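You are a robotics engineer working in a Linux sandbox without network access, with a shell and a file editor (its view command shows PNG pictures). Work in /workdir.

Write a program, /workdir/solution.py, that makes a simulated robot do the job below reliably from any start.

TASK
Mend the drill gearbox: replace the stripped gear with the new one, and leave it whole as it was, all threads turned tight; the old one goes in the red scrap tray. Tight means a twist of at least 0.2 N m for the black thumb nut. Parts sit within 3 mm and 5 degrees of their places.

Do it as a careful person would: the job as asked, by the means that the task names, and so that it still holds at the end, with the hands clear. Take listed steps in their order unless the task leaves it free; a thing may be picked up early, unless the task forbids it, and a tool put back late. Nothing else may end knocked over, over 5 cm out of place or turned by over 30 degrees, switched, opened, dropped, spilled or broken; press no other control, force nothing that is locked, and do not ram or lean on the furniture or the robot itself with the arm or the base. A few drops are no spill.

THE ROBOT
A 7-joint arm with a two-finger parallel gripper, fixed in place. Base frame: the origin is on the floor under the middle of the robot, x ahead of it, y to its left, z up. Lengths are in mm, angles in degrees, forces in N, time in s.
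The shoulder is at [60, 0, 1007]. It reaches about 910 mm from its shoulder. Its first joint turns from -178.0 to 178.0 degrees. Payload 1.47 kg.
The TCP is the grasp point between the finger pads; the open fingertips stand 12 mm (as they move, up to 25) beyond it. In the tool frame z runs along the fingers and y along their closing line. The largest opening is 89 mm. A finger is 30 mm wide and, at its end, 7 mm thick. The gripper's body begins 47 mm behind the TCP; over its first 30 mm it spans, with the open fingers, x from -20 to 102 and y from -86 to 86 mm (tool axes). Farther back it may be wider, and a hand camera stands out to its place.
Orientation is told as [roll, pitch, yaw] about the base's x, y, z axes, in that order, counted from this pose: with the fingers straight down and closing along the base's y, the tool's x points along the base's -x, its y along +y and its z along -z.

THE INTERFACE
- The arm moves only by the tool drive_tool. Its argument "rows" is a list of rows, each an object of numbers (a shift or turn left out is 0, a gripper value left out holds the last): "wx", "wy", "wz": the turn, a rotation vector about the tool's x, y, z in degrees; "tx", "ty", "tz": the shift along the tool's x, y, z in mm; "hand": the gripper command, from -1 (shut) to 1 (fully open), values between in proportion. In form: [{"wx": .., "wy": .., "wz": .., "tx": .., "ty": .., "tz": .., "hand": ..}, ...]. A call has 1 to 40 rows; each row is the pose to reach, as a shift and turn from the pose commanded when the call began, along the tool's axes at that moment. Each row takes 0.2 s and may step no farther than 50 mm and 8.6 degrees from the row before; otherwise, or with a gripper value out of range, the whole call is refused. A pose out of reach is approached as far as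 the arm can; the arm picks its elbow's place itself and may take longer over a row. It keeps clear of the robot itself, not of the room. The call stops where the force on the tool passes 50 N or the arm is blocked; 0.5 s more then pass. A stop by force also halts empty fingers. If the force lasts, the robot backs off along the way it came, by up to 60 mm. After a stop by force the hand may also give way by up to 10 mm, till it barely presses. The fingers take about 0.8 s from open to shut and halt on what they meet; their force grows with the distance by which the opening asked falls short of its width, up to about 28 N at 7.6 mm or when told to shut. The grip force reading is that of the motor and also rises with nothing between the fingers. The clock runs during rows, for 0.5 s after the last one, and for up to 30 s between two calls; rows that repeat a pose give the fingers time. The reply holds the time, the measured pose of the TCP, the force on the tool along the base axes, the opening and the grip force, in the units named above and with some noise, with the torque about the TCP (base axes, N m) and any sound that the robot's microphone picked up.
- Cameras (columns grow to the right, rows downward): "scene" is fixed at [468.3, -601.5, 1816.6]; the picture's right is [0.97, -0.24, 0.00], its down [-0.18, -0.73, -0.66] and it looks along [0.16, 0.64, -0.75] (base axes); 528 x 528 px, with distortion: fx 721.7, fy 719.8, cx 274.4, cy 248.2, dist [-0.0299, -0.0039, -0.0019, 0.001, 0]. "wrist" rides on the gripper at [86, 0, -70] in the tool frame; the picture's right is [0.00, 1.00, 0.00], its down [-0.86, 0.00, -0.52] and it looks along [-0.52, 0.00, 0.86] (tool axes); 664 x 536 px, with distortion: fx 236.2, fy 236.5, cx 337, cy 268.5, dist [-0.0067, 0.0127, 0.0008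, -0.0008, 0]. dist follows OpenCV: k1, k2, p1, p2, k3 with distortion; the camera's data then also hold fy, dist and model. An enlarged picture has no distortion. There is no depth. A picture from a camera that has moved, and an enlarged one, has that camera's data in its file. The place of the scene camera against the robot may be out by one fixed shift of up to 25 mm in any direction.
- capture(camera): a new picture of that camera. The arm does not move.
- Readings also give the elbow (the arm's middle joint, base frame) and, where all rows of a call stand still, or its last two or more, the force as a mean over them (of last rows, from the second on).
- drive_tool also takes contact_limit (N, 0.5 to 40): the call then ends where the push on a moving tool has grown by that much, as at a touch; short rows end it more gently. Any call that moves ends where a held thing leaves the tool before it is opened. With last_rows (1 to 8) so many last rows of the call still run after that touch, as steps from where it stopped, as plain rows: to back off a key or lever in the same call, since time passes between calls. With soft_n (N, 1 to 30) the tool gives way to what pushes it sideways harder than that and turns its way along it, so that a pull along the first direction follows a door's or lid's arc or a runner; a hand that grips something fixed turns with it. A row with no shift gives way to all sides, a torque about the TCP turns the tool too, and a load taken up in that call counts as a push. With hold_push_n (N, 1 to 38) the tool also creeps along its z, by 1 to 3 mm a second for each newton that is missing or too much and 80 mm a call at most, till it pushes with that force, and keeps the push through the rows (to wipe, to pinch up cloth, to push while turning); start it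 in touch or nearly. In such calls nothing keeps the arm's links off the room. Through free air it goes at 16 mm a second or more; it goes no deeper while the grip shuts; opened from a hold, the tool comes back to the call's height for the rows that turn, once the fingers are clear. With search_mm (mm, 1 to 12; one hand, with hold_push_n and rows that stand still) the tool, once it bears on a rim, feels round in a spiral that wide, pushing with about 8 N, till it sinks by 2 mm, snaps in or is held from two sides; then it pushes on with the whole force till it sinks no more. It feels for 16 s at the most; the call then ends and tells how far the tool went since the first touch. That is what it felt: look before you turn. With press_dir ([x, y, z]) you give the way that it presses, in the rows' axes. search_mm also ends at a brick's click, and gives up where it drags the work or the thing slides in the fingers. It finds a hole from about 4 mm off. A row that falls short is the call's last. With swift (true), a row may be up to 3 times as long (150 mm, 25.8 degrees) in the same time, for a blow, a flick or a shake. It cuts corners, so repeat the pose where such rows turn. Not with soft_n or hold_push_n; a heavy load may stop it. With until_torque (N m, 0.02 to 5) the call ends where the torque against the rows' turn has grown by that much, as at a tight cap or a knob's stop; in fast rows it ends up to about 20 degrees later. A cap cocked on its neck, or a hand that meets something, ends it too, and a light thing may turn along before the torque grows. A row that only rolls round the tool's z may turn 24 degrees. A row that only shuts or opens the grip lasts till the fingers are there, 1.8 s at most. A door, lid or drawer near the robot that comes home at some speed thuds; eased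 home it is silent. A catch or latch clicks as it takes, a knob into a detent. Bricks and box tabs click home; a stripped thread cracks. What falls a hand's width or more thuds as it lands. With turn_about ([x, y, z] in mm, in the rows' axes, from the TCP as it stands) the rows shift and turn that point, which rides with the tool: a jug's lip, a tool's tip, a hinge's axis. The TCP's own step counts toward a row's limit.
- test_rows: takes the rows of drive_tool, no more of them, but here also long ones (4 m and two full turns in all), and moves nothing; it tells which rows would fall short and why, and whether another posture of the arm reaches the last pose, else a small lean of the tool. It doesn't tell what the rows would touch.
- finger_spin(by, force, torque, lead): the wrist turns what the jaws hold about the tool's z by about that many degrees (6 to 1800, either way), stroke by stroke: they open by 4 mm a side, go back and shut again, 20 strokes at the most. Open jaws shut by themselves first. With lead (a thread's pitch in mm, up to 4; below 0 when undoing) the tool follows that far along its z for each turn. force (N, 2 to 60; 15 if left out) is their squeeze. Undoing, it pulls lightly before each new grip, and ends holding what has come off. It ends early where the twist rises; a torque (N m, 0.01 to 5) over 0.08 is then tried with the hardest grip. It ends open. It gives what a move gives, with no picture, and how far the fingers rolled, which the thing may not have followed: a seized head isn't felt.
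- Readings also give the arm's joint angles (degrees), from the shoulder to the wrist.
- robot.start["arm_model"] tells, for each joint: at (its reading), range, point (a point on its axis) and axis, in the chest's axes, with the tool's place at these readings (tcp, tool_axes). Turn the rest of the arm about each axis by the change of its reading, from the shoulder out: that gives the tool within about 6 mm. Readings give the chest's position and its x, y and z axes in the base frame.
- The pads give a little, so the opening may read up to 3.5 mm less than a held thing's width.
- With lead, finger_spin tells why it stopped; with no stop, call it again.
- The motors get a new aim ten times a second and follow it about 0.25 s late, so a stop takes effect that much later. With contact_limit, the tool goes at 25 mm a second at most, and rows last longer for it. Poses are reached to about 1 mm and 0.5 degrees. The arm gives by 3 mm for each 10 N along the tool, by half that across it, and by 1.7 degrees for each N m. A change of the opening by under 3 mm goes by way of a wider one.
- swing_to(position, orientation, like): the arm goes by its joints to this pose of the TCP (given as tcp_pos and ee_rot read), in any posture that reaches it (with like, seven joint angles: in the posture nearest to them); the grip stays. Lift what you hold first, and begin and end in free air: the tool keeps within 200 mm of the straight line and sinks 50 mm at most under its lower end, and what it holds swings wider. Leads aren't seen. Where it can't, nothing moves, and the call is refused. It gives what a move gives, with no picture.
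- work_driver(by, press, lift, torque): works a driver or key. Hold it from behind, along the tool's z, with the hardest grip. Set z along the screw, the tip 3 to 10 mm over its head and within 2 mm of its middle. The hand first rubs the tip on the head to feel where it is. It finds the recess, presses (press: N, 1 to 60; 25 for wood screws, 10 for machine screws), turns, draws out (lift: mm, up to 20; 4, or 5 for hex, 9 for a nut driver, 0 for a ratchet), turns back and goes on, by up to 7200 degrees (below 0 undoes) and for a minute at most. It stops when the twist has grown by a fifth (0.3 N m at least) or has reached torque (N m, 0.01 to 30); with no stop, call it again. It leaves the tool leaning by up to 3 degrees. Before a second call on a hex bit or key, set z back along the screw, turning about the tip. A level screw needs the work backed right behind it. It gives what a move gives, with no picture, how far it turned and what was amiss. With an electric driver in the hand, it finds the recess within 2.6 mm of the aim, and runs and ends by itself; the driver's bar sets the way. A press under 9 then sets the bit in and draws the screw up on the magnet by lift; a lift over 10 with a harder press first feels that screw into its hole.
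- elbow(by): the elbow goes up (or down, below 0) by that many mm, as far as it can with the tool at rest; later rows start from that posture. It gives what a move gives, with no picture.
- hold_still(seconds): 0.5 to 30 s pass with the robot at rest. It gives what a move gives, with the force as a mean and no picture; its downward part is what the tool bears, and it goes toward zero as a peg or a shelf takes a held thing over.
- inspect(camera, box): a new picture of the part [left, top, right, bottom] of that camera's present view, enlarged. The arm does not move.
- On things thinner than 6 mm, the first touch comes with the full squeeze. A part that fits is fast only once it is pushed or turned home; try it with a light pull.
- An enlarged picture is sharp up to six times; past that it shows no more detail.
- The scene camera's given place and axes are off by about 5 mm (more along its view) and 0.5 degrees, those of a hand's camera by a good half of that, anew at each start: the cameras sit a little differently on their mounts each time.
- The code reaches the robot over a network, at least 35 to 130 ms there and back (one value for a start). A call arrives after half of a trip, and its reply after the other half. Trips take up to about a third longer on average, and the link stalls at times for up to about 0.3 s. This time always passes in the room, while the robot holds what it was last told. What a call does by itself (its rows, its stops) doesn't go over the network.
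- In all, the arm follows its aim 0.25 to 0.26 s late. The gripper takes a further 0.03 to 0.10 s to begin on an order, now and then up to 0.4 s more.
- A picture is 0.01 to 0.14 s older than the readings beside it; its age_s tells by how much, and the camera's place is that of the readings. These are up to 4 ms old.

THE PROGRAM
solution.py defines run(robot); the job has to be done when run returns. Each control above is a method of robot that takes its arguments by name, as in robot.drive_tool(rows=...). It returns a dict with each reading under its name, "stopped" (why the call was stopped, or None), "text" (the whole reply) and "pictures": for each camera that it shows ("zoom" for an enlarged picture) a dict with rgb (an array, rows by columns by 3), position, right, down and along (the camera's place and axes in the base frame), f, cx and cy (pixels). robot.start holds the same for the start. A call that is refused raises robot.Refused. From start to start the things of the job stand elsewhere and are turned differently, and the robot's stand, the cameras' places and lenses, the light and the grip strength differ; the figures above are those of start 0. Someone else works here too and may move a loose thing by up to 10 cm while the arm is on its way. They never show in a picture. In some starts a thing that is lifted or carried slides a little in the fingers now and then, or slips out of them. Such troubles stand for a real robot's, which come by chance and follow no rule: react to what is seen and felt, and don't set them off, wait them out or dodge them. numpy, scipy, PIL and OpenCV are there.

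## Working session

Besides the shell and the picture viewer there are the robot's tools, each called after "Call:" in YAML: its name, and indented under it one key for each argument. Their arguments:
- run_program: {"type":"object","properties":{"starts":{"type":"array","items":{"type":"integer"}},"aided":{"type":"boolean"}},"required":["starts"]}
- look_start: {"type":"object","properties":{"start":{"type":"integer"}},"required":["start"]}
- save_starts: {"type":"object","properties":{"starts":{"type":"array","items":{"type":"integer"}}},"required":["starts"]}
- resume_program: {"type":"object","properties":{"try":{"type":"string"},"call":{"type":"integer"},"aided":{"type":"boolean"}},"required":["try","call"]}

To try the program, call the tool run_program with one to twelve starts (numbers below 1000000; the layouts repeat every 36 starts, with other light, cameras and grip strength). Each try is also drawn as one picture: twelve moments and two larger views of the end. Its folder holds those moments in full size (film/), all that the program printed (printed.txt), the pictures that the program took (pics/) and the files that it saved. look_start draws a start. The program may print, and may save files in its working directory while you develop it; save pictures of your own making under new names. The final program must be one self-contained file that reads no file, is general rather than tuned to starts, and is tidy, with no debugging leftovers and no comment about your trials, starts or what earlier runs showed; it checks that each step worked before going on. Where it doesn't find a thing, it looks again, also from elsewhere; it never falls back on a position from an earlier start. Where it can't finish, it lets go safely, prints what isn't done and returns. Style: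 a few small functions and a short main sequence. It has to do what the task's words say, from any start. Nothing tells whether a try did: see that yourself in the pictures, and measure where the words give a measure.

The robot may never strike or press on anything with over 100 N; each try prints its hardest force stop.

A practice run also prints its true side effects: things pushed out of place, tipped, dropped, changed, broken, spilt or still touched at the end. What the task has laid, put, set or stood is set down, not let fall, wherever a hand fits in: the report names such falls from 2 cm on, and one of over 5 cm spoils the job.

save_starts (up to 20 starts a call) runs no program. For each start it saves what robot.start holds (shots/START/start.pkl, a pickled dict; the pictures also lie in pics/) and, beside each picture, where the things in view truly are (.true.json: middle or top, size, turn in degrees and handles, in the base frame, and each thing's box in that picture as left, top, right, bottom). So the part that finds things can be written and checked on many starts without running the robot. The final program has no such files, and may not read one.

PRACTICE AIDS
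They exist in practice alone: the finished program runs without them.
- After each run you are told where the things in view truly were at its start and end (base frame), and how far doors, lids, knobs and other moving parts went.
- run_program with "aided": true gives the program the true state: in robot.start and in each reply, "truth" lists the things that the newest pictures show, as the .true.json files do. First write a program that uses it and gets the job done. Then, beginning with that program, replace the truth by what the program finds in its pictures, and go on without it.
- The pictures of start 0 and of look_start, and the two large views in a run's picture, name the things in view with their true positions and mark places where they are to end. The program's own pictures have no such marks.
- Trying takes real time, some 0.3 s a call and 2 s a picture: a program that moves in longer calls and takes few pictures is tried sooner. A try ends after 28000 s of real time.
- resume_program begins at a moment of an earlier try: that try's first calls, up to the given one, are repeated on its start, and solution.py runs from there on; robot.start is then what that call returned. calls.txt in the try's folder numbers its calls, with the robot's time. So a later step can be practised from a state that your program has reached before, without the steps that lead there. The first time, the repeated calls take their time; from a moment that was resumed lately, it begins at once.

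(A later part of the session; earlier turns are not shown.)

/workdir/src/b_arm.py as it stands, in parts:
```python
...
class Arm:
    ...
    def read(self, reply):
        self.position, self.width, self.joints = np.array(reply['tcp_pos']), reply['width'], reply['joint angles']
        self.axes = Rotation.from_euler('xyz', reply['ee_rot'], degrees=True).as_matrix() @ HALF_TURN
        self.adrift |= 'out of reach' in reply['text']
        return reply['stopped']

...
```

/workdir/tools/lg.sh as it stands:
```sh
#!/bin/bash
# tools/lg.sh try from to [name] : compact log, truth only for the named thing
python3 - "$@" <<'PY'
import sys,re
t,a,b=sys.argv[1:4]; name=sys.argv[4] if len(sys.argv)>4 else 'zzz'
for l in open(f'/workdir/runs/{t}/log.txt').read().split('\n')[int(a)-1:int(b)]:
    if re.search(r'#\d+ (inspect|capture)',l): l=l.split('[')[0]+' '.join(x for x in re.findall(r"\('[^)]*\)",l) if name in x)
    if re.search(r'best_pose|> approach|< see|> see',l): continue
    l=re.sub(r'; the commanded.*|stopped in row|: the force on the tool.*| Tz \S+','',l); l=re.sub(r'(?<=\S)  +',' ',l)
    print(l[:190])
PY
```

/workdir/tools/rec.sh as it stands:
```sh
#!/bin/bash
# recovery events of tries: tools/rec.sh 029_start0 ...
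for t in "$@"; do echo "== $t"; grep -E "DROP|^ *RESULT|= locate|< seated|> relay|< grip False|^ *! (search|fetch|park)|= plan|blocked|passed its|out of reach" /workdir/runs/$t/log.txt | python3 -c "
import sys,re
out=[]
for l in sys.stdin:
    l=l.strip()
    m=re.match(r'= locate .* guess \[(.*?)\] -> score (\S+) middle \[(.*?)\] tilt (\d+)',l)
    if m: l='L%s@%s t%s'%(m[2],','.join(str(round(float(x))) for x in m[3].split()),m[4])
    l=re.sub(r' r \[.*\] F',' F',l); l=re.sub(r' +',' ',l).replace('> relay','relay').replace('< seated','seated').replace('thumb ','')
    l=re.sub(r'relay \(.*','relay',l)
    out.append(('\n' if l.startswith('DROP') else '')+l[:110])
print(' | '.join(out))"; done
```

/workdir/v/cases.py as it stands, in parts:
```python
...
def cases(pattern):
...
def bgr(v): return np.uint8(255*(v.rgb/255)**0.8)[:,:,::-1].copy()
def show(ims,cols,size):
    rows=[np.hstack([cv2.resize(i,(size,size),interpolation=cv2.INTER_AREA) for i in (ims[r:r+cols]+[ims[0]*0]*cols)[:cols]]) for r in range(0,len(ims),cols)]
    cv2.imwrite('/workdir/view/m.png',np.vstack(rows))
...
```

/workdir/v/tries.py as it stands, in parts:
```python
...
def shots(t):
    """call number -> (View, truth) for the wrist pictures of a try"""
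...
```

Call:
run_program:
  starts: [2,3,4,6,7,8,9,10,11,15,16,17]
  aided: true

```text
start 2: the program ran to its end; ended at 973 s after 446 calls; force stops 0; side effects: none; picture: runs/031_start2/film.png
truly, at the start (base frame, mm): new gear middle [670.0, 58.0, 754.0], turned -96.0 degrees; gearbox cover middle [665.0, 230.0, 858.0], turned -90.0 degrees; black thumb nut middle [665.0, 291.0, 875.0], turned -90.0 degrees; black thumb nut middle [665.0, 169.0, 875.0], turned -90.0 degrees; scrap top [565.0, 50.0, 744.0], turned -87.0 degrees; red scrap tray middle [565.0, 50.0, 752.0], turned -87.0 degrees; dry cell middle [590.0, -110.0, 765.0], turned -65.0 degrees; lamp head middle [575.0, -200.0, 758.0], turned 90.0 degrees; dry cell middle [680.0, -105.0, 765.0], turned -90.0 degrees; reflector middle [545.0, -290.0, 748.0], turned 90.0 degrees
truly, at the end (base frame, mm): new gear middle [670.0, 58.0, 754.0], turned -96.0 degrees; gearbox cover middle [665.0, 230.0, 858.0], turned -90.0 degrees; black thumb nut middle [585.0, 425.0, 747.0], turned 171.0 degrees; black thumb nut middle [539.0, 176.0, 747.0], turned -159.0 degrees; scrap top [565.0, 50.0, 744.0], turned -87.0 degrees; red scrap tray middle [565.0, 50.0, 752.0], turned -87.0 degrees; gearbox leaflet middle [858.0, 173.0, 873.0], turned -79.0 degrees; dry cell middle [590.0, -110.0, 765.0], turned -65.0 degrees
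Stopped: the thumb nut could not be picked up. Not done: open gearbox, scrap stripped gear, fit gears, close gearbox

start 3: the program ran to its end; ended at 399 s after 189 calls; force stops 0; side effects: none; picture: runs/031_start3/film.png
truly, at the start (base frame, mm): new gear middle [732.0, 18.0, 754.0], turned -97.0 degrees; gearbox cover middle [665.0, 230.0, 858.0], turned -90.0 degrees; black thumb nut middle [665.0, 291.0, 875.0], turned -90.0 degrees; black thumb nut middle [665.0, 169.0, 875.0], turned -90.0 degrees; scrap top [565.0, 50.0, 744.0], turned -87.0 degrees
truly, at the end (base frame, mm): new gear middle [732.0, 18.0, 754.0], turned -97.0 degrees; gearbox cover middle [665.0, 230.0, 858.0], turned -90.0 degrees; black thumb nut middle [921.0, 540.0, 747.0], turned 56.0 degrees; black thumb nut middle [659.0, 55.0, 747.0], turned 142.0 degrees; scrap top [565.0, 50.0, 744.0], turned -87.0 degrees; red scrap tray middle [565.0, 50.0, 752.0], turned -87.0 degrees; dry cell middle [590.0, -110.0, 765.0], turned -65.0 degrees
Stopped: the thumb nut was not found. Not done: open gearbox, scrap stripped gear, fit gears, close gearbox

start 4: the program ran to its end; ended at 543 s after 214 calls; force stops 0; side effects: none; picture: runs/031_start4/film.png
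truly, at the start (base frame, mm): new gear middle [639.0, -121.0, 754.0], turned -17.0 degrees; gearbox cover middle [615.0, 80.0, 858.0], turned -90.0 degrees; black thumb nut middle [615.0, 141.0, 875.0], turned -90.0 degrees; black thumb nut middle [615.0, 19.0, 875.0], turned -90.0 degrees; scrap top [515.0, -100.0, 744.0], turned -87.0 degrees
truly, at the end (base frame, mm): new gear middle [639.0, -121.0, 754.0], turned -17.0 degrees; double gear middle [615.0, 62.0, 837.0], turned -90.0 degrees; nylon bush middle [615.0, 96.0, 852.0], turned -90.0 degrees; gearbox cover middle [502.0, 168.0, 768.0], turned -52.0 degrees; black thumb nut middle [573.0, 230.0, 747.0], turned -141.0 degrees; black thumb nut middle [490.0, 26.0, 747.0], turned 113.0 degrees; stripped gear middle [615.0, 96.0, 832.0], turned -90.0 degrees; scrap top [515.0, -100.0, 744.0], turned -87.0 degrees; red scrap tray middle [515.0, -100.0, 752.0], turned -87.0 degrees; gearbox leaflet middle [811.0, 59.0, 873.0], turned -89.0 degrees; dry cell middle [540.0, -260.0, 765.0], turned -65.0 degrees
Stopped: the cover was not found. Not done: open gearbox, scrap stripped gear, fit gears, close gearbox

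start 6: the program ran to its end; ended at 1082 s after 565 calls; force stops 0; side effects: none; picture: runs/031_start6/film.png
truly, at the start (base frame, mm): new gear middle [496.0, 461.0, 754.0], turned 122.0 degrees; gearbox cover middle [415.0, 530.0, 858.0], turned -90.0 degrees; black thumb nut middle [415.0, 591.0, 875.0], turned -90.0 degrees; black thumb nut middle [415.0, 469.0, 875.0], turned -90.0 degrees; scrap top [418.0, 296.0, 744.0], turned -152.0 degrees; lamp handle middle [480.0, 110.0, 794.0], turned -78.0 degrees; dry cell middle [430.0, 195.0, 765.0], turned -90.0 degrees; dry cell middle [340.0, 190.0, 765.0], turned -65.0 degrees; lamp head middle [325.0, 100.0, 758.0], turned 90.0 degrees; red scrap tray middle [418.0, 296.0, 752.0], turned -152.0 degrees; reflector middle [295.0, 10.0, 748.0], turned 90.0 degrees
truly, at the end (base frame, mm): gearbox cover middle [415.0, 531.0, 858.0], turned -90.0 degrees; black thumb nut middle [415.0, 591.0, 875.0], turned -95.0 degrees; black thumb nut middle [415.0, 469.0, 875.0], turned 16.0 degrees; red scrap tray middle [418.0, 296.0, 752.0], turned -152.0 degrees; gearbox leaflet middle [666.0, 553.0, 873.0], turned -89.0 degrees; dry cell middle [340.0, 190.0, 765.0], turned -65.0 degrees

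start 7: the program ran to its end; ended at 1308 s after 619 calls; force stops 0; side effects: none; picture: runs/031_start7/film.png
truly, at the start (base frame, mm): new gear middle [593.0, -492.0, 754.0], turned 88.0 degrees; gearbox cover middle [597.0, -343.0, 858.0], turned -135.0 degrees; black thumb nut middle [641.0, -300.0, 875.0], turned -135.0 degrees; black thumb nut middle [554.0, -386.0, 875.0], turned -135.0 degrees; scrap top [431.0, -523.0, 744.0], turned -43.0 degrees
truly, at the end (base frame, mm): new gear middle [609.0, -332.0, 832.0], turned -55.0 degrees; double gear middle [585.0, -356.0, 837.0], turned -112.0 degrees; nylon bush middle [609.0, -332.0, 852.0], turned -144.0 degrees; gearbox cover middle [550.0, -265.0, 768.0], turned -141.0 degrees; black thumb nut middle [674.0, -207.0, 747.0], turned 177.0 degrees; black thumb nut middle [471.0, -429.0, 747.0], turned -102.0 degrees; stripped gear middle [429.0, -522.0, 758.0], turned 125.0 degrees; scrap top [431.0, -523.0, 744.0], turned -43.0 degrees; red scrap tray middle [431.0, -523.0, 752.0], turned -43.0 degrees; dry cell middle [304.0, -530.0, 765.0], turned -110.0 degrees; gearbox leaflet middle [807.0, -532.0, 873.0], turned -128.0 degrees
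Stopped: the cover could not be picked up. Not done: close gearbox

start 8: the program ran to its end; ended at 852 s after 465 calls; force stops 0; side effects: none; picture: runs/031_start8/film.png
truly, at the start (base frame, mm): new gear middle [450.0, -9.0, 754.0], turned -110.0 degrees; gearbox cover middle [565.0, 80.0, 858.0], turned -90.0 degrees; black thumb nut middle [565.0, 141.0, 875.0], turned -90.0 degrees; black thumb nut middle [565.0, 19.0, 875.0], turned -90.0 degrees; scrap top [696.0, 7.0, 744.0], turned 175.0 degrees
truly, at the end (base frame, mm): gearbox cover middle [566.0, 80.0, 858.0], turned -90.0 degrees; black thumb nut middle [565.0, 141.0, 875.0], turned 63.0 degrees; black thumb nut middle [565.0, 19.0, 875.0], turned 91.0 degrees; stripped gear middle [694.0, 8.0, 758.0], turned -179.0 degrees; scrap top [696.0, 7.0, 744.0], turned 175.0 degrees; red scrap tray middle [696.0, 7.0, 752.0], turned 175.0 degrees; dry cell middle [490.0, -260.0, 765.0], turned -65.0 degrees

start 9: the program ran to its end; ended at 2398 s after 1117 calls; force stops 0; side effects: none; picture: runs/031_start9/film.png
truly, at the start (base frame, mm): new gear middle [627.0, 153.0, 754.0], turned 71.0 degrees; gearbox cover middle [565.0, 280.0, 858.0], turned -90.0 degrees; black thumb nut middle [565.0, 341.0, 875.0], turned -90.0 degrees; black thumb nut middle [565.0, 219.0, 875.0], turned -90.0 degrees; scrap top [507.0, 125.0, 744.0], turned -103.0 degrees; red scrap tray middle [507.0, 125.0, 752.0], turned -103.0 degrees; dry cell middle [490.0, -60.0, 765.0], turned -65.0 degrees; dry cell middle [580.0, -55.0, 765.0], turned -90.0 degrees; lamp head middle [475.0, -150.0, 758.0], turned 90.0 degrees
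truly, at the end (base frame, mm): new gear middle [565.0, 296.0, 832.0], turned -139.0 degrees; double gear middle [565.0, 262.0, 837.0], turned -87.0 degrees; gearbox cover middle [451.0, 333.0, 768.0], turned -46.0 degrees; black thumb nut middle [522.0, 430.0, 747.0], turned 85.0 degrees; black thumb nut middle [439.0, 238.0, 747.0], turned -156.0 degrees; stripped gear middle [503.0, 126.0, 758.0], turned -166.0 degrees; scrap top [507.0, 125.0, 744.0], turned -103.0 degrees; red scrap tray middle [507.0, 125.0, 752.0], turned -103.0 degrees; gearbox leaflet middle [775.0, 193.0, 873.0], turned -90.0 degrees; dry cell middle [490.0, -60.0, 765.0], turned -65.0 degrees
Stopped: the bush could not be picked up. Not done: fit gears, close gearbox

start 10: the program ran to its end; ended at 1539 s after 776 calls; force stops 0; side effects: gb stripped was dropped, not set down; picture: runs/031_start10/film.png
truly, at the start (base frame, mm): new gear middle [644.0, -193.0, 754.0], turned -59.0 degrees; gearbox cover middle [565.0, -320.0, 858.0], turned -90.0 degrees; black thumb nut middle [565.0, -259.0, 875.0], turned -90.0 degrees; black thumb nut middle [565.0, -381.0, 875.0], turned -90.0 degrees; scrap top [465.0, -500.0, 744.0], turned -87.0 degrees
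truly, at the end (base frame, mm): new gear middle [644.0, -193.0, 754.0], turned -59.0 degrees; double gear middle [451.0, -194.0, 759.0], turned -77.0 degrees; nylon bush middle [713.0, -130.0, 746.0], turned -113.0 degrees; gearbox cover middle [441.0, -288.0, 768.0], turned -44.0 degrees; black thumb nut middle [511.0, -181.0, 747.0], turned -79.0 degrees; black thumb nut middle [451.0, -374.0, 747.0], turned 23.0 degrees; stripped gear middle [511.0, -53.0, 765.0], turned -35.0 degrees; scrap top [465.0, -500.0, 744.0], turned -87.0 degrees; red scrap tray middle [465.0, -500.0, 752.0], turned -87.0 degrees; gearbox leaflet middle [815.0, -318.0, 873.0], turned -91.0 degrees; dry cell middle [490.0, -660.0, 765.0], turned -65.0 degrees
Stopped: the stripped gear could not be picked up. Not done: scrap stripped gear, fit gears, close gearbox

start 11: the program ran to its end; ended at 1174 s after 622 calls; force stops 1, the hardest at 50 N; side effects: none; picture: runs/031_start11/film.png
truly, at the start (base frame, mm): new gear middle [588.0, -2.0, 754.0], turned -150.0 degrees; gearbox cover middle [565.0, 230.0, 858.0], turned -90.0 degrees; black thumb nut middle [565.0, 291.0, 875.0], turned -90.0 degrees; black thumb nut middle [565.0, 169.0, 875.0], turned -90.0 degrees; scrap top [465.0, 50.0, 744.0], turned -87.0 degrees; red scrap tray middle [465.0, 50.0, 752.0], turned -87.0 degrees; dry cell middle [490.0, -110.0, 765.0], turned -65.0 degrees
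truly, at the end (base frame, mm): gearbox cover middle [565.0, 229.0, 863.0], turned -90.0 degrees; black thumb nut middle [594.0, 380.0, 747.0], turned 134.0 degrees; black thumb nut middle [579.0, 68.0, 747.0], turned 6.0 degrees; stripped gear middle [463.0, 50.0, 758.0], turned -172.0 degrees; scrap top [465.0, 50.0, 744.0], turned -87.0 degrees; red scrap tray middle [465.0, 50.0, 752.0], turned -87.0 degrees; gearbox leaflet middle [821.0, 145.0, 873.0], turned -80.0 degrees; dry cell middle [490.0, -110.0, 765.0], turned -65.0 degrees
Stopped: the thumb nut does not go in. Not done: close gearbox

start 15: the program ran to its end; ended at 714 s after 374 calls; force stops 0; side effects: gb stripped was dropped, not set down; picture: runs/031_start15/film.png
truly, at the start (base frame, mm): new gear middle [589.0, 14.0, 754.0], turned 64.0 degrees; gearbox cover middle [715.0, 130.0, 858.0], turned -90.0 degrees; black thumb nut middle [715.0, 191.0, 875.0], turned -90.0 degrees; black thumb nut middle [715.0, 69.0, 875.0], turned -90.0 degrees; scrap top [832.0, -28.0, 744.0], turned -74.0 degrees
truly, at the end (base frame, mm): new gear middle [589.0, 14.0, 754.0], turned 64.0 degrees; double gear middle [648.0, -31.0, 759.0], turned 162.0 degrees; nylon bush middle [600.0, 245.0, 746.0], turned -94.0 degrees; gearbox cover middle [588.0, 148.0, 768.0], turned -139.0 degrees; black thumb nut middle [673.0, 280.0, 747.0], turned -139.0 degrees; black thumb nut middle [709.0, -32.0, 747.0], turned -42.0 degrees; stripped gear middle [898.0, 149.0, 756.0], turned -50.0 degrees; scrap top [832.0, -28.0, 744.0], turned -74.0 degrees; red scrap tray middle [832.0, -28.0, 752.0], turned -74.0 degrees; dry cell middle [640.0, -210.0, 765.0], turned -65.0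 degrees
Stopped: the stripped gear could not be picked up. Not done: scrap stripped gear, fit gears, close gearbox

start 16: the program ran to its end; ended at 874 s after 460 calls; force stops 0; side effects: none; picture: runs/031_start16/film.png
truly, at the start (base frame, mm): new gear middle [719.0, 33.0, 754.0], turned 102.0 degrees; gearbox cover middle [665.0, 180.0, 858.0], turned -90.0 degrees; black thumb nut middle [665.0, 241.0, 875.0], turned -90.0 degrees; black thumb nut middle [665.0, 119.0, 875.0], turned -90.0 degrees; scrap top [565.0, 0.0, 744.0], turned -87.0 degrees
truly, at the end (base frame, mm): gearbox cover middle [666.0, 181.0, 858.0], turned -90.0 degrees; black thumb nut middle [665.0, 241.0, 875.0], turned -85.0 degrees; black thumb nut middle [665.0, 119.0, 875.0], turned 108.0 degrees; stripped gear middle [564.0, 1.0, 758.0], turned -180.0 degrees; scrap top [566.0, 0.0, 744.0], turned -87.0 degrees; red scrap tray middle [566.0, 0.0, 752.0], turned -87.0 degrees; dry cell middle [590.0, -160.0, 765.0], turned -65.0 degrees

start 17: the program ran to its end; ended at 658 s after 355 calls; force stops 0; side effects: none; picture: runs/031_start17/film.png
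truly, at the start (base frame, mm): new gear middle [778.0, 16.0, 754.0], turned -48.0 degrees; gearbox cover middle [665.0, 130.0, 858.0], turned -90.0 degrees; black thumb nut middle [665.0, 191.0, 875.0], turned -90.0 degrees; black thumb nut middle [665.0, 69.0, 875.0], turned -90.0 degrees; scrap top [565.0, -50.0, 744.0], turned -87.0 degrees; red scrap tray middle [565.0, -50.0, 752.0], turned -87.0 degrees; dry cell middle [590.0, -210.0, 765.0], turned -65.0 degrees; dry cell middle [680.0, -205.0, 765.0], turned -90.0 degrees; lamp head middle [575.0, -300.0, 758.0], turned 90.0 degrees; lamp handle middle [730.0, -290.0, 794.0], turned -78.0 degrees
truly, at the end (base frame, mm): gearbox cover middle [665.0, 130.0, 858.0], turned -90.0 degrees; black thumb nut middle [665.0, 191.0, 875.0], turned -88.0 degrees; black thumb nut middle [665.0, 69.0, 875.0], turned -148.0 degrees; stripped gear middle [564.0, -49.0, 758.0], turned 174.0 degrees; scrap top [565.0, -50.0, 744.0], turned -87.0 degrees; red scrap tray middle [565.0, -50.0, 752.0], turned -87.0 degrees; dry cell middle [590.0, -210.0, 765.0], turned -65.0 degrees
```

```bash
cd /workdir; ls runs | grep 031; tools/rec.sh 031_start2 031_start3 031_start4 031_start6 031_start7 031_start8 031_start16 031_start17 | cut -c1-1500
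```

```text
031_start10
031_start11
031_start15
031_start16
031_start17
031_start2
031_start3
031_start4
031_start6
031_start7
031_start8
031_start9
== 031_start2

DROP nut [647.9, 331.5, 949.3] 0.0 | ! park Dropped() | seated False | L0.66@658,410,747 t179 | relay | L0.68@605,426,747 t179 | relay | L0.67@568,410,747 t177 | relay | < grip False | L0.68@539,355,746 t177 | relay | L0.67@543,339,747 t179 | relay | L0.67@567,271,746 t178 | relay | L0.66@583,425,746 t178 | relay | L0.67@565,406,747 t176 | relay | L0.68@570,365,747 t179 | relay | L0.69@570,267,747 t178 | relay | ! fetch Stuck('the nut could not be picked up')
== 031_start3

DROP nut [627.7, 372.6, 950.4] 0.0 | ! park Dropped() | seated False | L-0.09@656,288,853 t66 | L0.07@668,240,871 t157 | L-0.14@668,168,872 t112 | L-0.09@656,288,853 t66 | L0.08@668,241,872 t152 | L-0.11@659,209,888 t46 | ! search Stuck('the nut was not found') | ! fetch Stuck('the nut was not found')
== 031_start4

DROP cover [557.3, 123.6, 950.7] 0.0 | ! park Dropped() | seated False | L0.29@612,81,865 t14 | relay | L-1.00@495,185,740 t0 | L0.06@667,62,837 t112 | L-1.00@495,179,740 t0 | L0.07@669,61,832 t112 | ! search Stuck('the cover was not found') | ! fetch Stuck('the cover was not found')
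== 031_start6

DROP nut [324.8, 427.6, 949.3] 0.1 | ! park Dropped() | seated False | L0.61@380,377,747 t179 | relay | L0.62@313,490,747 t178 | relay | L0.40@340,378,753 t89 | relay | 
DROP nut [324.8, 631.7, 857.6] 0.1 | ! park Dropped() | seated False | L0.45@322,630,748 t9 | 
DROP bush [377.4, 571.8, 949.8] 0.1 | ! park Dropped() | seated True | 
DROP double gear [448.1, 455.4, 949.9] 0.0 | ! park Dropped() | seated True | L0.77@496,460,753 t2 | seated True | seated True | seated True | seated True | relay | seated True | seated True
== 031_start7

DROP double gear [585.0, -355.8, 914.1] 0.1 | seated True | L0.79@593,-492,754 t2 | relay | seated True | 
DROP double gear [484.9, -339.6, 950.2] 0.1 | L0.39@463,-335,759 t3 | seated True | 
DROP bush [605.5, -293.0, 951.5] 0.2 | L0.89@605,-201,746 t180 | seated True | 
DROP cover [597.4, -341.4, 915.4] 0.4 | L0.29@598,-344,837 t178 | relay | L0.28@552,-267,772 t158 | relay | L0.29@552,-267,773 t159 | relay | L0.39@548,-265,769 t6 | relay | L0.25@551,-269,770 t163 | relay | L0.39@549,-266,769 t6 | relay | L0.26@550,-269,771 t163 | relay | L0.40@549,-266,768 t2 | relay | L0.29@552,-267,772 t157 | relay | L0.33@547,-265,765 t154 | relay | ! fetch Stuck('the cover could not be picked up')
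== 031_start8

DROP nut [579.8, 162.4, 951.0] 0.0 | ! park Dropped() | seated False | L0.45@541,302,747 t11 | 
DROP nut [529.5, 287.6, 950.3] 0.2 | ! park Dropped() | seated False | L0.45@540,301,747 t11 | 
DROP double gear [570.6, 33.5, 949.8] 0.0 | ! park Dropped() | seated True | 
DROP double gear [564.9, 61.4, 914.5] 0.0 | seated True | L0.77@450,-10,753 t2 | seated True | seated True | seated True | seated True | seated True | seated True
== 031_start16
L0.77@718,33,753 t1 | seated True | seated True | 
DROP bush [652.5, 264.6, 950.9] 0.0 | L0.72@589,377,748 t91 | relay | 
DROP bush [598.0, 377.8, 886.9] 0.1 | ! fetch Dropped() | L0.71@586,395,748 t90 | relay | L0.94@666,341,746 t179 | seated True | seated True | seated True | seated True
== 031_start17
L0.75@778,17,753 t1 | seated True | seated True | seated True | seated True | seated True | seated True
```

```bash
cd /workdir && tools/rec.sh 031_start9 031_start10 031_start11 031_start15 | cut -c1-1500; du -sh runs/031_start9; df -h . | tail -1
```

```text
== 031_start9
L0.77@627,153,754 t2 | seated True | seated True | 
DROP bush [564.7, 295.0, 913.7] 0.0 | L-1.00@390,387,740 t0 | L0.20@406,372,772 t107 | L0.10@556,297,866 t128 | L0.19@561,343,833 t87 | L0.13@574,221,826 t94 | L0.03@533,98,749 t71 | L-0.01@538,138,750 t107 | relay | L0.22@406,383,772 t111 | L0.10@556,297,866 t128 | L0.01@572,341,827 t106 | L0.12@556,221,827 t93 | L0.01@534,98,749 t69 | L0.27@423,317,753 t110 | relay | L-1.00@390,387,740 t0 | L0.18@421,320,766 t111 | L0.06@567,262,850 t171 | L0.18@561,343,833 t87 | L0.11@556,221,827 t92 | L0.00@538,137,750 t106 | relay | < grip False | L-1.00@390,366,740 t0 | L0.10@556,297,866 t127 | L0.20@574,340,826 t88 | L0.13@574,220,826 t94 | L0.00@538,138,751 t107 | L0.26@424,316,752 t110 | relay | L-1.00@390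,366,740 t0 | L0.11@551,264,829 t92 | L0.18@555,342,828 t90 | L0.12@574,220,826 t95 | L0.02@533,97,749 t71 | L0.18@423,317,765 t70 | L0.00@538,138,751 t107 | relay | L0.25@406,384,772 t112 | L0.11@580,260,837 t85 | L-1.00@564,331,844 t0 | L0.14@571,217,835 t82 | L0.02@533,98,749 t71 | L0.27@425,315,752 t110 | relay | L-1.00@390,384,740 t0 | L0.20@406,372,771 t107 | L0.11@551,264,830 t93 | L0.17@556,341,828 t91 | L0.11@574,221,826 t94 | L-0.01@538,137,750 t106 | relay | L-1.00@390,366,740 t0 | L0.09@556,296,866 t128 | L-1.00@564,331,844 t0 | L0.13@569,217,834 t91 | L0.11@505,125,766 t16 | L0.29@426,314,753 t108 | relay | L-1.00@390,366,740 t0 | L0.09@556,297,867 t127 | L0.19@562,344,833 t91 | L0.13@570,221,835 t90 | L0.02@533,98,749 t72 | L0.00@538,138,751 t107 | L0.27@424,315,753 t1
== 031_start10

DROP bush [565.0, -303.4, 949.6] 0.1 | ! park Dropped() | seated True | 
DROP stripped gear [497.5, -436.7, 949.1] 0.3 | seated False | L0.52@507,-383,754 t177 | relay | L0.35@593,-178,753 t152 | relay | #228 drive 8 t 446.6 p [522.5, -133.4, 836.7] F [0.8, -1.1, 1.7] Tz 0.12 w 28.2 q [-131, -102] stopped in row  | ! park Dropped() | ! fetch Dropped() | seated False | L0.18@561,-336,837 t131 | L0.16@571,-299,833 t141 | L0.20@559,-342,837 t130 | relay | < grip False | L0.18@560,-336,838 t130 | L0.16@567,-301,830 t146 | L0.21@559,-342,838 t130 | relay | < grip False | L0.17@560,-336,837 t131 | L0.16@567,-299,831 t141 | L0.21@560,-342,838 t129 | relay | < grip False | L0.18@561,-336,836 t131 | L0.17@570,-299,833 t141 | L0.21@560,-342,837 t130 | relay | < grip False | L0.17@560,-336,837 t131 | L0.17@570,-298,832 t144 | L0.20@560,-342,838 t130 | relay | < grip False | L0.17@561,-336,836 t130 | L0.17@570,-300,834 t141 | L0.21@560,-342,837 t130 | relay | < grip False | L0.17@561,-336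,837 t131 | L0.16@564,-300,822 t166 | L0.21@560,-342,838 t129 | relay | < grip False | L0.17@561,-337,837 t131 | L0.17@571,-300,834 t141 | L0.21@560,-341,838 t129 | relay | < grip False | L0.17@561,-336,837 t131 | L0.16@571,-299,833 t141 | L0.20@560,-342,836 t130 | relay | < grip False | L0.18@561,-336,837 t131 | L0.16@565,-299,822 t167 | L0.20@560,-342,838 t129 | relay | < grip False | ! fetch Stuck('the stripped gear could not be picked up')
== 031_start11

DROP nut [576.7, 327.7, 950.2] 0.0 | ! park Dropped() | seated False | L0.66@565,291,881 t1 | relay | L0.75@588,-2,753 t2 | 
DROP new gear [580.5, 86.7, 948.9] 0.0 | L0.75@585,58,754 t2 | seated True | seated True | 
DROP bush [564.5, 245.3, 951.0] 0.2 | L0.90@490,229,746 t179 | relay | 
DROP bush [480.4, 229.3, 885.1] 0.0 | ! fetch Dropped() | L0.92@488,229,746 t179 | relay | #392 drive 7 t 696.5 p [481.5, 215.7, 783.3] F [0.0, 0.0, 0.0] Tz 0.03 w 34.8 q [-28, -175] stopped in row 7:  | seated True | seated True
== 031_start15

DROP stripped gear [770.2, 65.2, 950.7] 0.1 | seated False | L0.47@898,149,755 t134 | relay | L0.48@898,149,755 t134 | relay | L0.49@898,149,755 t134 | relay | L0.47@897,149,756 t134 | relay | L0.48@898,149,755 t134 | relay | L0.38@900,149,750 t147 | relay | L0.46@897,149,756 t134 | relay | L0.48@898,149,755 t134 | relay | L0.47@898,149,755 t134 | relay | L0.47@898,149,755 t134 | relay | ! fetch Stuck('the stripped gear could not be picked up')
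134M	runs/031_start9
/dev/vda        252G  2.6G   79G   4% /
```

```bash
cd /workdir && mkdir -p data && for t in 2 3 4 6 7 9 10 11 15; do cp -r runs/031_start$t data/; done; grep -n -E "> relay" runs/031_start2/log.txt | head -3; n=$(grep -n -E "> relay" runs/031_start2/log.txt | head -1 | cut -d: -f1); tools/lg.sh 031_start2 $n $((n+26)) nut; grep -E "> lower|> grip" runs/031_start2/log.txt | cut -c1-120
```

```text
132:      > relay (., thumb nut) 
172:      > relay (., thumb nut) 
212:      > relay (., thumb nut) 
      > relay (., thumb nut) 
        #119 drive 19 t 249.5 p [639.1, 384.1, 949.5] r [0.4, 2.9, -138.8] F [-0.4, 0.0, -0.1] w 88.7 q [19, -2] 
        #120 drive 19 t 254.0 p [648.9, 411.0, 949.2] r [3.3, -5.1, 2.1] F [-0.3, 0.2, -1.2] w 88.7 q [35, -138] 
        #121 drive 1 t 255.2 p [648.9, 410.9, 949.3] r [3.3, -5.1, 2.1] F [-0.6, -0.8, -0.2] w 41.0 q [35, -138] 
        > grip (., thumb nut, [648.34 409.36 766.53], 25.40) 
          #122 drive 7 t 257.3 p [646.1, 409.8, 784.0] r [0.1, 0.1, 2.2] F [0.1, -1.2, -0.4] w 41.0 q [36, -137] 
          #123 drive 4 {'contact_limit': 6} t 258.7 p [648.3, 409.1, 767.8] r [0.1, 0.0, 2.1] F [0.6, -0.3, 0.1] w 41.0 q [35, -137] 
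          #124 drive 1 t 259.9 p [648.0, 409.3, 767.5] r [0.1, 0.1, 2.1] F [-0.3, -0.3, -0.8] w 25.7 q [35, -137] 
        < grip True
        #125 drive 11 {'contact_limit': 20} t 262.6 p [648.3, 408.6, 816.2] r [0.1, 0.1, 2.1] F [0.9, 0.6, -0.3] w 25.7 q [36, -138] 
        #126 drive 8 t 264.9 p [648.7, 409.1, 1000.3] r [4.8, -7.6, 2.0] F [-0.4, -0.7, 1.2] w 25.7 q [37, -139] 
        > park (., thumb nut) 
          > lower (., thumb nut, [586.99 404.2 773.99], 50.83, 60, 12) 
            #127 drive 21 t 272.1 p [586.6, 404.1, 1000.1] r [-0.2, 60.0, -129.3] F [0.2, 0.2, 0.1] w 25.7 q [61, -38] 
            #128 drive 5 t 273.7 p [587.7, 401.6, 837.4] r [0.0, 60.1, -129.1] F [0.3, -0.1, -0.5] w 25.7 q [49, -44] 
            #129 drive 15 {'contact_limit': 4} t 277.1 p [587.0, 404.0, 773.3] r [-0.1, 60.0, -129.1] F [0.3, -0.4, -0.2] w 25.7 q [46, -47] 15
            #130 drive 1 t 278.1 p [587.4, 404.7, 773.3] r [-0.1, 60.0, -129.1] F [0.1, 0.0, 0.1] w 39.8 q [46, -47] 
          < lower True
      > search (., thumb nut) 
        #131 drive 8 t 280.3 p [586.8, 407.8, 950.1] r [-0.2, 60.0, -129.2] F [-0.4, -0.2, 1.1] w 39.8 q [54, -38] 
        #132 drive 1 t 281.7 p [586.4, 407.8, 949.1] r [-0.1, 59.9, -129.2] F [0.0, 0.1, 0.8] w 88.8 q [54, -38] 
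        > survey (.) 
          #133 drive 12 t 284.8 p [627.9, 297.8, 989.8] r [-27.7, 8.0, 155.4] F [0.2, 0.1, 0.5] w 88.8 q [19, 39] 
          #134 drive 11 t 287.6 p [664.7, 201.1, 1024.1] r [-0.1, 0.0, 90.0] F [1.0, 0.4, -0.1] w 88.8 q [1, 109] 
          #136 capture 
          #137 drive 13 t 292.0 p [665.8, 231.8, 1025.8] r [-0.1, 0.1, -180.0] F [-0.4, 0.1, -0.3] w 88.8 q [14, 25] 
      > grip_seated (., thumb nut, -104.37) 
        > grip (., thumb nut, [665.07 169.23 893.89], 25.50) 
      > lower (., thumb nut, [539.07 176.19 766.11], 65.83, 0, 12) 
      > grip_seated (., thumb nut, -94.30) 
        > grip (., thumb nut, [665.03 291.23 893.89], 25.50) 
      > lower (., thumb nut, [623.   380.21 766.12], 80.83, 0, 12) 
        > grip (., thumb nut, [648.34 409.36 766.53], 25.40) 
          > lower (., thumb nut, [586.99 404.2  773.99], 50.83, 60, 12) 
        > grip (., thumb nut, [605.22 426.47 766.6 ], 25.40) 
          > lower (., thumb nut, [563.   380.19 764.71], 80.83, 60, 12) 
        > grip (., thumb nut, [567.85 410.12 766.71], 25.40) 
        > grip (., thumb nut, [539.38 355.54 766.15], 25.40) 
          > lower (., thumb nut, [539.02 308.19 764.72], 95.83, 60, 12) 
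        > grip (., thumb nut, [539.1  347.87 766.6 ], 25.40) 
          > lower (., thumb nut, [563.04 248.19 772.51], 65.83, 60, 12) 
        > grip (., thumb nut, [559.51 278.61 765.84], 25.40) 
          > lower (., thumb nut, [574.99 404.2  772.12], 65.83, 60, 12) 
        > grip (., thumb nut, [583.53 425.15 766.2 ], 25.40) 
          > lower (., thumb nut, [563.   380.19 765.2 ], 80.83, 60, 12) 
        > grip (., thumb nut, [569.25 415.4  766.51], 25.40) 
          > lower (., thumb nut, [563.01 344.19 773.28], 65.83, 60, 12) 
        > grip (., thumb nut, [569.21 374.81 766.43], 25.40) 
          > lower (., thumb nut, [563.04 248.19 772.39], 65.83, 60, 12) 
        > grip (., thumb nut, [561.01 270.5  766.24], 25.40) 
          > lower (., thumb nut, [574.99 404.2  772.44], 65.83, 60, 12) 
```

```bash
cd /workdir && grep -E "> lower|> grip|= locate|DROP" runs/031_start6/log.txt | cut -c1-140 | sed 's/^ *//' | head -24; cat v/tries.py; cat v/cases.py | head -40
```

```text
> grip_seated (., thumb nut, -67.10) 
> grip (., thumb nut, [414.97 469.27 894.16], 25.50) 
> lower (., thumb nut, [325.23 427.71 766.32], 191.23, 0, 12) 
DROP thumb nut [324.8, 427.6, 949.3] 0.1
= locate thumb nut guess [379.59 371.05 747.66] -> score 0.61 middle [380.18 377.34 747.4 ] tilt 179
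> grip (., thumb nut, [380.23 377.34 767.13], 25.40) 
> lower (., thumb nut, [313.   463.63 764.97], 86.23, 60, 12) 
= locate thumb nut guess [309.87 484.61 747.66] -> score 0.62 middle [312.92 489.83 747.22] tilt 178
> grip (., thumb nut, [310.27 481.37 767.44], 25.40) 
> lower (., thumb nut, [313.53 379.63 768.09], 116.23, -30, 12) 
= locate thumb nut guess [340.59 370.8  747.66] -> score 0.40 middle [340.08 377.57 753.22] tilt 89
> grip (., thumb nut, [347.79 362.21 768.53], 25.40) 
> lower (., thumb nut, [312.93 475.63 769.34], 71.23, 60, 12) 
> grip (., thumb nut, [315.3  482.57 766.66], 25.50) 
> lower (., thumb nut, [288.85 487.48 767.03], 71.23, 0, 12) 
> grip_seated (., thumb nut, -60.92) 
> grip (., thumb nut, [414.2  591.27 894.16], 25.50) 
> lower (., thumb nut, [323.94 631.7  765.92], 146.23, 0, 12) 
DROP thumb nut [324.8, 631.7, 857.6] 0.1
= locate thumb nut guess [314.92 634.65 747.66] -> score 0.45 middle [322.43 630.19 747.52] tilt 9
> grip (., thumb nut, [321.63 630.68 766.66], 25.50) 
> lower (., thumb nut, [288.17 595.48 766.51], 56.23, 0, 12) 
> grip_seated (., cover, 90.36) 
> grip (., cover, [414.58 530.27 865.96], 70) 
exec(open('/workdir/v/common.py').read())
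import glob,re,os
for f in sorted(glob.glob('/workdir/src/[a-d]*.py')): exec(open(f).read())
def shots(t):
    """call number -> (View, truth) for the wrist pictures of a try"""
    calls=pickle.load(open(f'/workdir/runs/{t}/calls.pkl','rb'))
    fs=sorted(glob.glob(f'/workdir/runs/{t}/pics/*.png'))
    l=[x for x in open(f'/workdir/runs/{t}/log.txt') if '= calibrate' in x]
    n=[float(x) for x in re.findall(r'-?\d+\.?\d*(?:e-?\d+)?',l[-1].replace('float64',''))] if l else [0]*10
    mount=np.array(n[:6]); out={}; k=len(fs)-sum(1 for c in calls if c[0] in('capture','inspect')); last=None
    for i,(name,kw,r) in enumerate(calls,1):
        if 'tcp_pos' in r: last=r
        if name in('capture','inspect'):
            p=dict(list(r['pictures'].values())[0]); p['rgb']=cv2.imread(fs[k])[:,:,::-1].copy(); k+=1
            if kw['camera']!='wrist': continue
            R=Rotation.from_euler('xyz',last['ee_rot'],degrees=True).as_matrix()@np.diag([-1,1,-1])
            p['position']=np.array(last['tcp_pos'])+R@[86,0,-70]
            out[i]=(View(p,mount),r.get('truth',[]))
    return out,n
exec(open('/workdir/v/tries.py').read())
import subprocess
MAKE={'thumb nut':thumb_nut,'cover':gearbox_cover,'bush':nylon_bush,'double gear':double_gear,'new gear':lambda:gear('new gear','brass'),'stripped gear':lambda:gear('stripped gear','warm')}
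def cases(pattern):
    for d in sorted(glob.glob(f'/workdir/runs/{pattern}')):
        if not os.path.exists(d+'/cases.pkl') or not os.path.exists(d+'/calls.pkl'): continue
        t=os.path.basename(d); S,n=shots(t)
        for k,c in enumerate(pickle.load(open(d+'/cases.pkl','rb'))):
            if not c['truth'] or c['truth']['centre'][2]<735: continue
            c['id']=f"{t[:3]}_{t[9:]}_{k}"; c['fit']=n
            c['close']=[S[i][0] for i in S if c['views']<i<=c['end']]
            c['wide']=[S[i][0] for i in S if c['survey']<i<=c['end']][:3]
            yield c
def bgr(v): return np.uint8(255*(v.rgb/255)**0.8)[:,:,::-1].copy()
def show(ims,cols,size):
    rows=[np.hstack([cv2.resize(i,(size,size),interpolation=cv2.INTER_AREA) for i in (ims[r:r+cols]+[ims[0]*0]*cols)[:cols]]) for r in range(0,len(ims),cols)]
    cv2.imwrite('/workdir/view/m.png',np.vstack(rows))
def crop(im,v,p,half,size=400):
    q=v.pixels(np.array(p,float)); h=half*v.picture['f']/((np.array(p)-v.position)@v.axes[:,2])
    return cv2.warpAffine(im,np.array([[2*h/size,0,q[0]-h],[0,2*h/size,q[1]-h]]),(size,size),flags=cv2.WARP_INVERSE_MAP|cv2.INTER_CUBIC)
```

```bash
cd /workdir && n=$(grep -n DROP runs/031_start4/log.txt | head -1 | cut -d: -f1); tools/lg.sh 031_start4 $((n-3)) $((n+75)) cover | grep -v -E "drive (1[0-9]) t .* w 8[89]" | cut -c1-175
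```

```text
        #99 drive 2 t 213.2 p [614.3, 79.5, 949.5] r [0.0, 0.0, -89.9] F [0.0, 0.5, -1.7] w 70.1 q [49, -69] 
        #100 drive 3 t 214.4 p [557.7, 122.2, 950.6] r [0.1, 0.3, -70.9] F [-0.2, -0.6, 0.3] w 79.6 q [57, -85] 
        #102 drive 1 t 216.8 p [557.3, 123.6, 950.7] r [0.2, 0.1, -70.8] F [-0.7, -0.4, -0.3] w 0.0 q [57, -85] 
        DROP cover [557.3, 123.6, 950.7] 0.0
      ! lower Dropped()
    ! park Dropped()
    #103 drive 3 t 218.0 p [615.7, 81.5, 948.0] r [-0.4, 0.0, -89.8] F [0.1, 0.2, 0.2] w 0.0 q [48, -69] 
    #104 swing 0 {'position': [615.0367744957684, 80.2094103182248, 949.9759429166186], 'orientation': [0.0, 0.0, -89.86654594156822]} t 218.8 p [615.3, 80.1, 949.7] r [-0.1, 
    #105 drive 1 t 220.3 p [615.4, 79.8, 949.8] r [-0.1, -0.2, -89.9] F [0.5, 1.2, 0.4] w 88.7 q [48, -69] 
    > seated (., cover) 
        #107 inspect 
        = rings (., [615.04 80.21 885.78], (4, 7), 4) -> ([619.09 84.5 885.78], 0.15)
    < seated False
    > fetch (., cover) 
      > search (., cover) 
        #108 drive 1 t 222.3 p [615.4, 79.8, 949.8] r [-0.1, -0.2, -89.9] F [-0.8, -0.4, 0.0] w 88.7 q [48, -69] 
        > survey (.) 
          #112 capture 
          #115 capture 
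          #118 capture 
        = likely (., cover) -> ([615.04 80.21 849.98])
        #119 drive 8 t 240.8 p [583.4, 104.2, 950.9] r [-0.1, -0.2, -36.9] F [0.3, -0.9, 0.7] w 88.7 q [58, -118] 
        #121 inspect 
        #124 inspect 
        #127 inspect 
        #130 inspect 
        = locate cover guess [615.04 80.21 849.98] -> score 0.29 middle [612.01 80.74 865.28] tilt 14
      > relay (., cover) 
        #133 drive 1 t 293.6 p [610.9, 83.2, 949.8] r [0.2, 0.1, -86.1] F [0.1, -0.1, 0.0] w 86.2 q [38, -76] 
        > grip (., cover, [610.89 82.57 858.31], 70) 
          #134 drive 2 t 294.6 p [610.8, 83.4, 922.6] r [0.1, 0.1, -86.1] F [-0.5, 0.6, 0.1] w 86.2 q [37, -75] 
          #135 drive 13 {'contact_limit': 6} t 297.7 p [610.8, 83.2, 858.2] r [0.2, 0.1, -86.1] F [-0.9, 0.4, -0.7] w 86.2 q [35, -73] 
          #136 drive 1 t 299.4 p [611.6, 83.3, 858.9] r [0.0, 0.0, -86.0] F [1.7, -0.9, 1.8] w 69.8 q [35, -73] 
        < grip True
        #137 drive 11 {'contact_limit': 20} t 302.2 p [610.9, 83.9, 907.9] r [0.0, 0.1, -86.0] F [-0.4, 0.2, -1.0] w 69.8 q [36, -75] 
        #138 drive 4 t 303.6 p [612.1, 83.4, 998.4] r [-0.2, 0.1, -86.0] F [0.1, -0.6, -2.2] w 69.8 q [37, -77] 
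        > park (., cover) 
          > lower (., cover, [500.83 169.94 765.79], 128.22, -10, 12) 
            #139 drive 6 t 309.3 p [500.7, 170.8, 999.6] r [-0.3, -9.9, -51.8] F [-0.5, -0.3, -1.7] w 69.8 q [45, -100] 
            #140 drive 5 t 311.6 p [499.9, 169.9, 826.2] r [-0.1, -10.0, -51.9] F [-0.5, -0.5, -1.7] w 69.8 q [44, -80] 
            #141 drive 15 {'contact_limit': 4} t 315.0 p [501.3, 170.4, 768.6] r [-0.1, -9.9, -51.8] F [-0.2, -0.3, -2.0] w 69.8 q [38, -72] 14
            #142 drive 1 t 316.1 p [500.5, 169.2, 768.9] r [-0.1, -10.0, -51.8] F [-0.3, -0.3, 0.1] w 83.9 q [38, -72] 
          < lower True
      > search (., cover) 
        #143 drive 8 t 319.1 p [500.7, 168.5, 950.5] r [-0.1, -10.0, -51.8] F [-0.8, 0.2, -0.5] w 83.9 q [48, -97] 
        #144 drive 1 t 320.1 p [500.7, 168.5, 950.5] r [-0.1, -9.9, -51.8] F [1.1, -0.8, 0.2] w 88.4 q [48, -97] 
        > survey (.) 
          #148 capture 
          #151 capture 
          #154 capture 
        = likely (., cover) -> ([494.79 184.93 767.98], [615.04 80.21 849.98])
        #157 inspect 
        #160 inspect 
        #163 inspect 
        #166 inspect 
        = locate cover guess [494.79 184.93 767.98] -> score -1.00 middle [494.79 184.93 739.98] tilt 0
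        #167 drive 4 t 385.7 p [591.3, 48.8, 950.8] r [0.1, -0.1, 53.3] F [-0.5, 0.3, 0.1] w 88.4 q [87, 96] 
        #169 inspect 
        #172 inspect 
```

```bash
cd /workdir && n=$(grep -n "DROP cover" runs/031_start7/log.txt | head -1 | cut -d: -f1); tools/lg.sh 031_start7 $((n-3)) $((n+72)) cover | grep -v -E "drive (1[0-9]) t .* w 8[89]" | cut -c1-175; cat v/common.py
```

```text
      #361 drive 7 t 629.4 p [598.2, -342.0, 950.0] r [0.1, 0.1, -135.0] F [0.0, 0.6, -2.1] w 69.8 q [13, -73] 
      #362 drive 3 t 630.5 p [597.2, -341.6, 916.4] r [0.1, 0.0, -134.6] F [-0.5, -0.2, -0.4] w 78.5 q [13, -73] 
      #364 drive 1 t 633.2 p [597.4, -341.4, 915.4] r [0.2, 0.0, -134.6] F [0.0, 0.3, 0.6] w 0.4 q [13, -73] 
      DROP cover [597.4, -341.4, 915.4] 0.4
    ! insert Dropped()
    > fetch (., cover) 
      > search (., cover) 
        #365 drive 2 t 634.2 p [597.0, -341.8, 950.9] r [0.2, 0.0, -134.6] F [-0.4, 0.4, -1.0] w 0.4 q [13, -74] 
        #366 drive 1 t 635.8 p [596.9, -341.4, 950.2] r [-0.3, 0.2, -134.6] F [0.9, -0.4, 0.3] w 88.6 q [13, -74] 
        > survey (.) 
          #370 capture 
          #373 capture 
          #376 capture 
        = likely (., cover) -> ([ 597.7 -342.85 851.6 ])
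        #377 drive 8 t 654.7 p [589.8, -304.8, 947.9] r [-0.3, 0.1, -77.5] F [-0.6, -0.5, -0.3] w 88.6 q [23, -125] 
        #379 inspect 
        #382 inspect 
        #385 inspect 
        #388 inspect 
        = locate cover guess [ 597.7 -342.85 851.6 ] -> score 0.29 middle [ 597.7 -344.13 836.75] tilt 178
      > relay (., cover) 
        #391 swing 0 {'position': [592.038718243411, -349.7020147300114, 950.1393265991939], 'orientation': [0.0, -14.999999999999996, -135.3834351023738]} t 706.5 p [592.4, -
        #392 drive 1 t 707.8 p [592.4, -349.3, 950.4] r [-0.2, -15.1, -135.6] F [0.5, 0.5, -0.6] w 86.1 q [6, -68] 
        > grip (., cover, [ 592.04 -349.7 855.84], 70) 
          #393 drive 3 t 709.0 p [591.6, -350.2, 895.1] r [-0.2, -15.1, -135.6] F [0.4, -0.2, 0.1] w 86.1 q [5, -66] 
          #394 drive 8 {'contact_limit': 6} t 711.1 p [592.9, -349.4, 855.5] r [-0.2, -15.1, -135.6] F [-0.8, 0.4, 0.5] w 86.1 q [5, -65] 
          #395 drive 1 t 712.6 p [592.7, -349.3, 855.6] r [-0.2, -15.1, -135.6] F [-1.2, 1.4, 3.8] w 70.1 q [5, -65] 
        < grip True
        #396 drive 11 {'contact_limit': 20} t 715.4 p [592.3, -349.6, 904.6] r [-0.2, -15.1, -135.5] F [0.2, -0.2, -1.6] w 70.1 q [5, -66] 
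        #397 drive 4 t 716.9 p [593.0, -350.0, 998.8] r [-0.2, -15.1, -135.4] F [0.3, -0.3, -0.8] w 70.1 q [5, -70] 
        > park (., cover) 
          > lower (., cover, [ 495.7 -300.85 811.4 ], -2.52, 60, 12) 
            #398 drive 16 t 723.8 p [494.8, -301.5, 999.9] r [-0.3, 60.0, 177.2] F [-0.5, 0.6, -2.5] w 70.1 q [1, -115] 
            #399 drive 4 t 725.2 p [495.0, -299.6, 872.3] r [-0.3, 60.0, 177.2] F [0.7, -0.5, -2.0] w 70.1 q [0, -143] 
            #400 drive 15 {'contact_limit': 4} t 729.0 p [496.6, -301.1, 801.1] r [-0.4, 59.9, 177.1] F [1.0, -0.2, 0.8] w 70.1 q [2, -156] 15
            #401 drive 1 t 730.0 p [496.6, -301.3, 801.2] r [-0.4, 59.9, 177.1] F [-0.8, -0.9, -0.1] w 83.6 q [2, -156] 
          < lower True
      > search (., cover) 
        #402 drive 6 t 731.8 p [494.2, -301.5, 949.7] r [-0.4, 59.8, 177.2] F [0.3, -0.3, 0.5] w 83.6 q [2, -126] 
        #403 drive 1 t 732.8 p [494.2, -301.6, 949.8] r [-0.3, 59.9, 177.2] F [0.3, 0.1, -0.9] w 88.8 q [2, -127] 
        > survey (.) 
          #404 drive 22 t 737.8 p [576.4, -364.2, 1025.1] r [0.0, 0.2, 45.2] F [-0.3, 0.5, 0.9] w 88.8 q [-10, 97] 
          #406 capture 
          #409 capture 
          #412 capture 
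        = likely (., cover) -> ([ 531.56 -251.91 768.14], [ 597.7 -342.85 851.6 ])
        #413 drive 9 t 750.4 p [519.4, -215.0, 949.1] r [-0.1, -0.2, -73.2] F [-0.2, -0.4, -0.1] w 88.8 q [34, -127] 
        #415 inspect 
        #418 inspect 
        #421 inspect 
        #424 inspect 
        = locate cover guess [ 531.56 -251.91 768.14] -> score 0.28 middle [ 551.92 -267.15 772.29] tilt 158
      > relay (., cover) 
      > search (., cover) 
        #425 drive 1 t 795.2 p [493.1, -263.9, 950.3] r [-0.1, -0.1, 17.1] F [-1.0, 0.1, -0.3] w 88.8 q [-1, 131] 
        > survey (.) 
          #426 drive 4 t 796.6 p [575.0, -365.2, 1026.5] r [0.1, 0.2, 45.2] F [0.3, -0.5, 0.4] w 88.8 q [3, 100] 
          #428 capture 
          #431 capture 
import pickle, json, numpy as np, cv2, sys
sys.path.insert(0,'/workdir/tools'); from mont import mont
np.set_printoptions(precision=2, suppress=True, linewidth=200)
def start(i): return pickle.load(open(f'/workdir/shots/{i}/start.pkl','rb'))
def things(i):
    t=json.load(open(f'/workdir/shots/{i}/pics/000_scene.true.json'))['things']+json.load(open(f'/workdir/shots/{i}/pics/000_wrist.true.json'))['things']
    return t
def thing(i,n):
    for t in things(i):
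        if t['name']==n: return t
def pixels(pic,P):
    d=np.asarray(P,float)-pic['position']
    z=np.maximum(d@pic['along'],1.0); x=d@pic['right']/z; y=d@pic['down']/z
    k1,k2,p1,p2,k3=pic.get('dist',np.zeros(5))
    r2=np.minimum(x*x+y*y,4.0); g=1+r2*(k1+r2*(k2+r2*k3))
    x,y=x*g+2*p1*x*y+p2*(r2+2*x*x), y*g+p1*(r2+2*y*y)+2*p2*x*y
    return np.stack([pic['cx']+pic['f']*x,pic['cy']+pic.get('fy',pic['f'])*y],-1)
def ortho(pic,c,z,half,step,yaw=0,img=None):
    a=np.arange(-half,half+step/2,step); U,V=np.meshgrid(-a,-a,indexing='ij')
    cs,sn=np.cos(np.radians(yaw)),np.sin(np.radians(yaw))
    P=np.stack([c[0]+cs*U-sn*V,c[1]+sn*U+cs*V,np.full_like(U,z)],-1)
    uv=pixels(pic,P).astype(np.float32)
    return cv2.remap(pic['rgb'] if img is None else img,uv[...,0],uv[...,1],cv2.INTER_LINEAR)
def load(path):
    j=json.load(open(path[:-4]+'.json')); p={k:(np.array(v) if isinstance(v,list) else v) for k,v in j.items()}
    p['rgb']=cv2.imread(path)[:,:,::-1].copy(); return p
```

```bash
cd /workdir && sed -i 's#/workdir/runs/{t}#/workdir/{where}/{t}#g; s#^def shots(t):#def shots(t):\n    where="data" if os.path.exists(f"/workdir/data/{t}/calls.pkl") else "runs"#' v/tries.py && cat > v/cov.py <<'E'
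exec(open('/workdir/v/cases.py').read())
ims=[]
for t,ks,c in (('031_start4',(121,124,127,130),(612,81,865)),('031_start4',(157,160,163,166),(502,168,768)),('031_start7',(415,418,421,424),(550,-265,768))):
    S,n=shots(t)
    for k in ks: ims.append(bgr(S[k][0])[:, 64:600]); 
show(ims,4,380)
E
python3 v/cov.py
```

```text
(no output)
```

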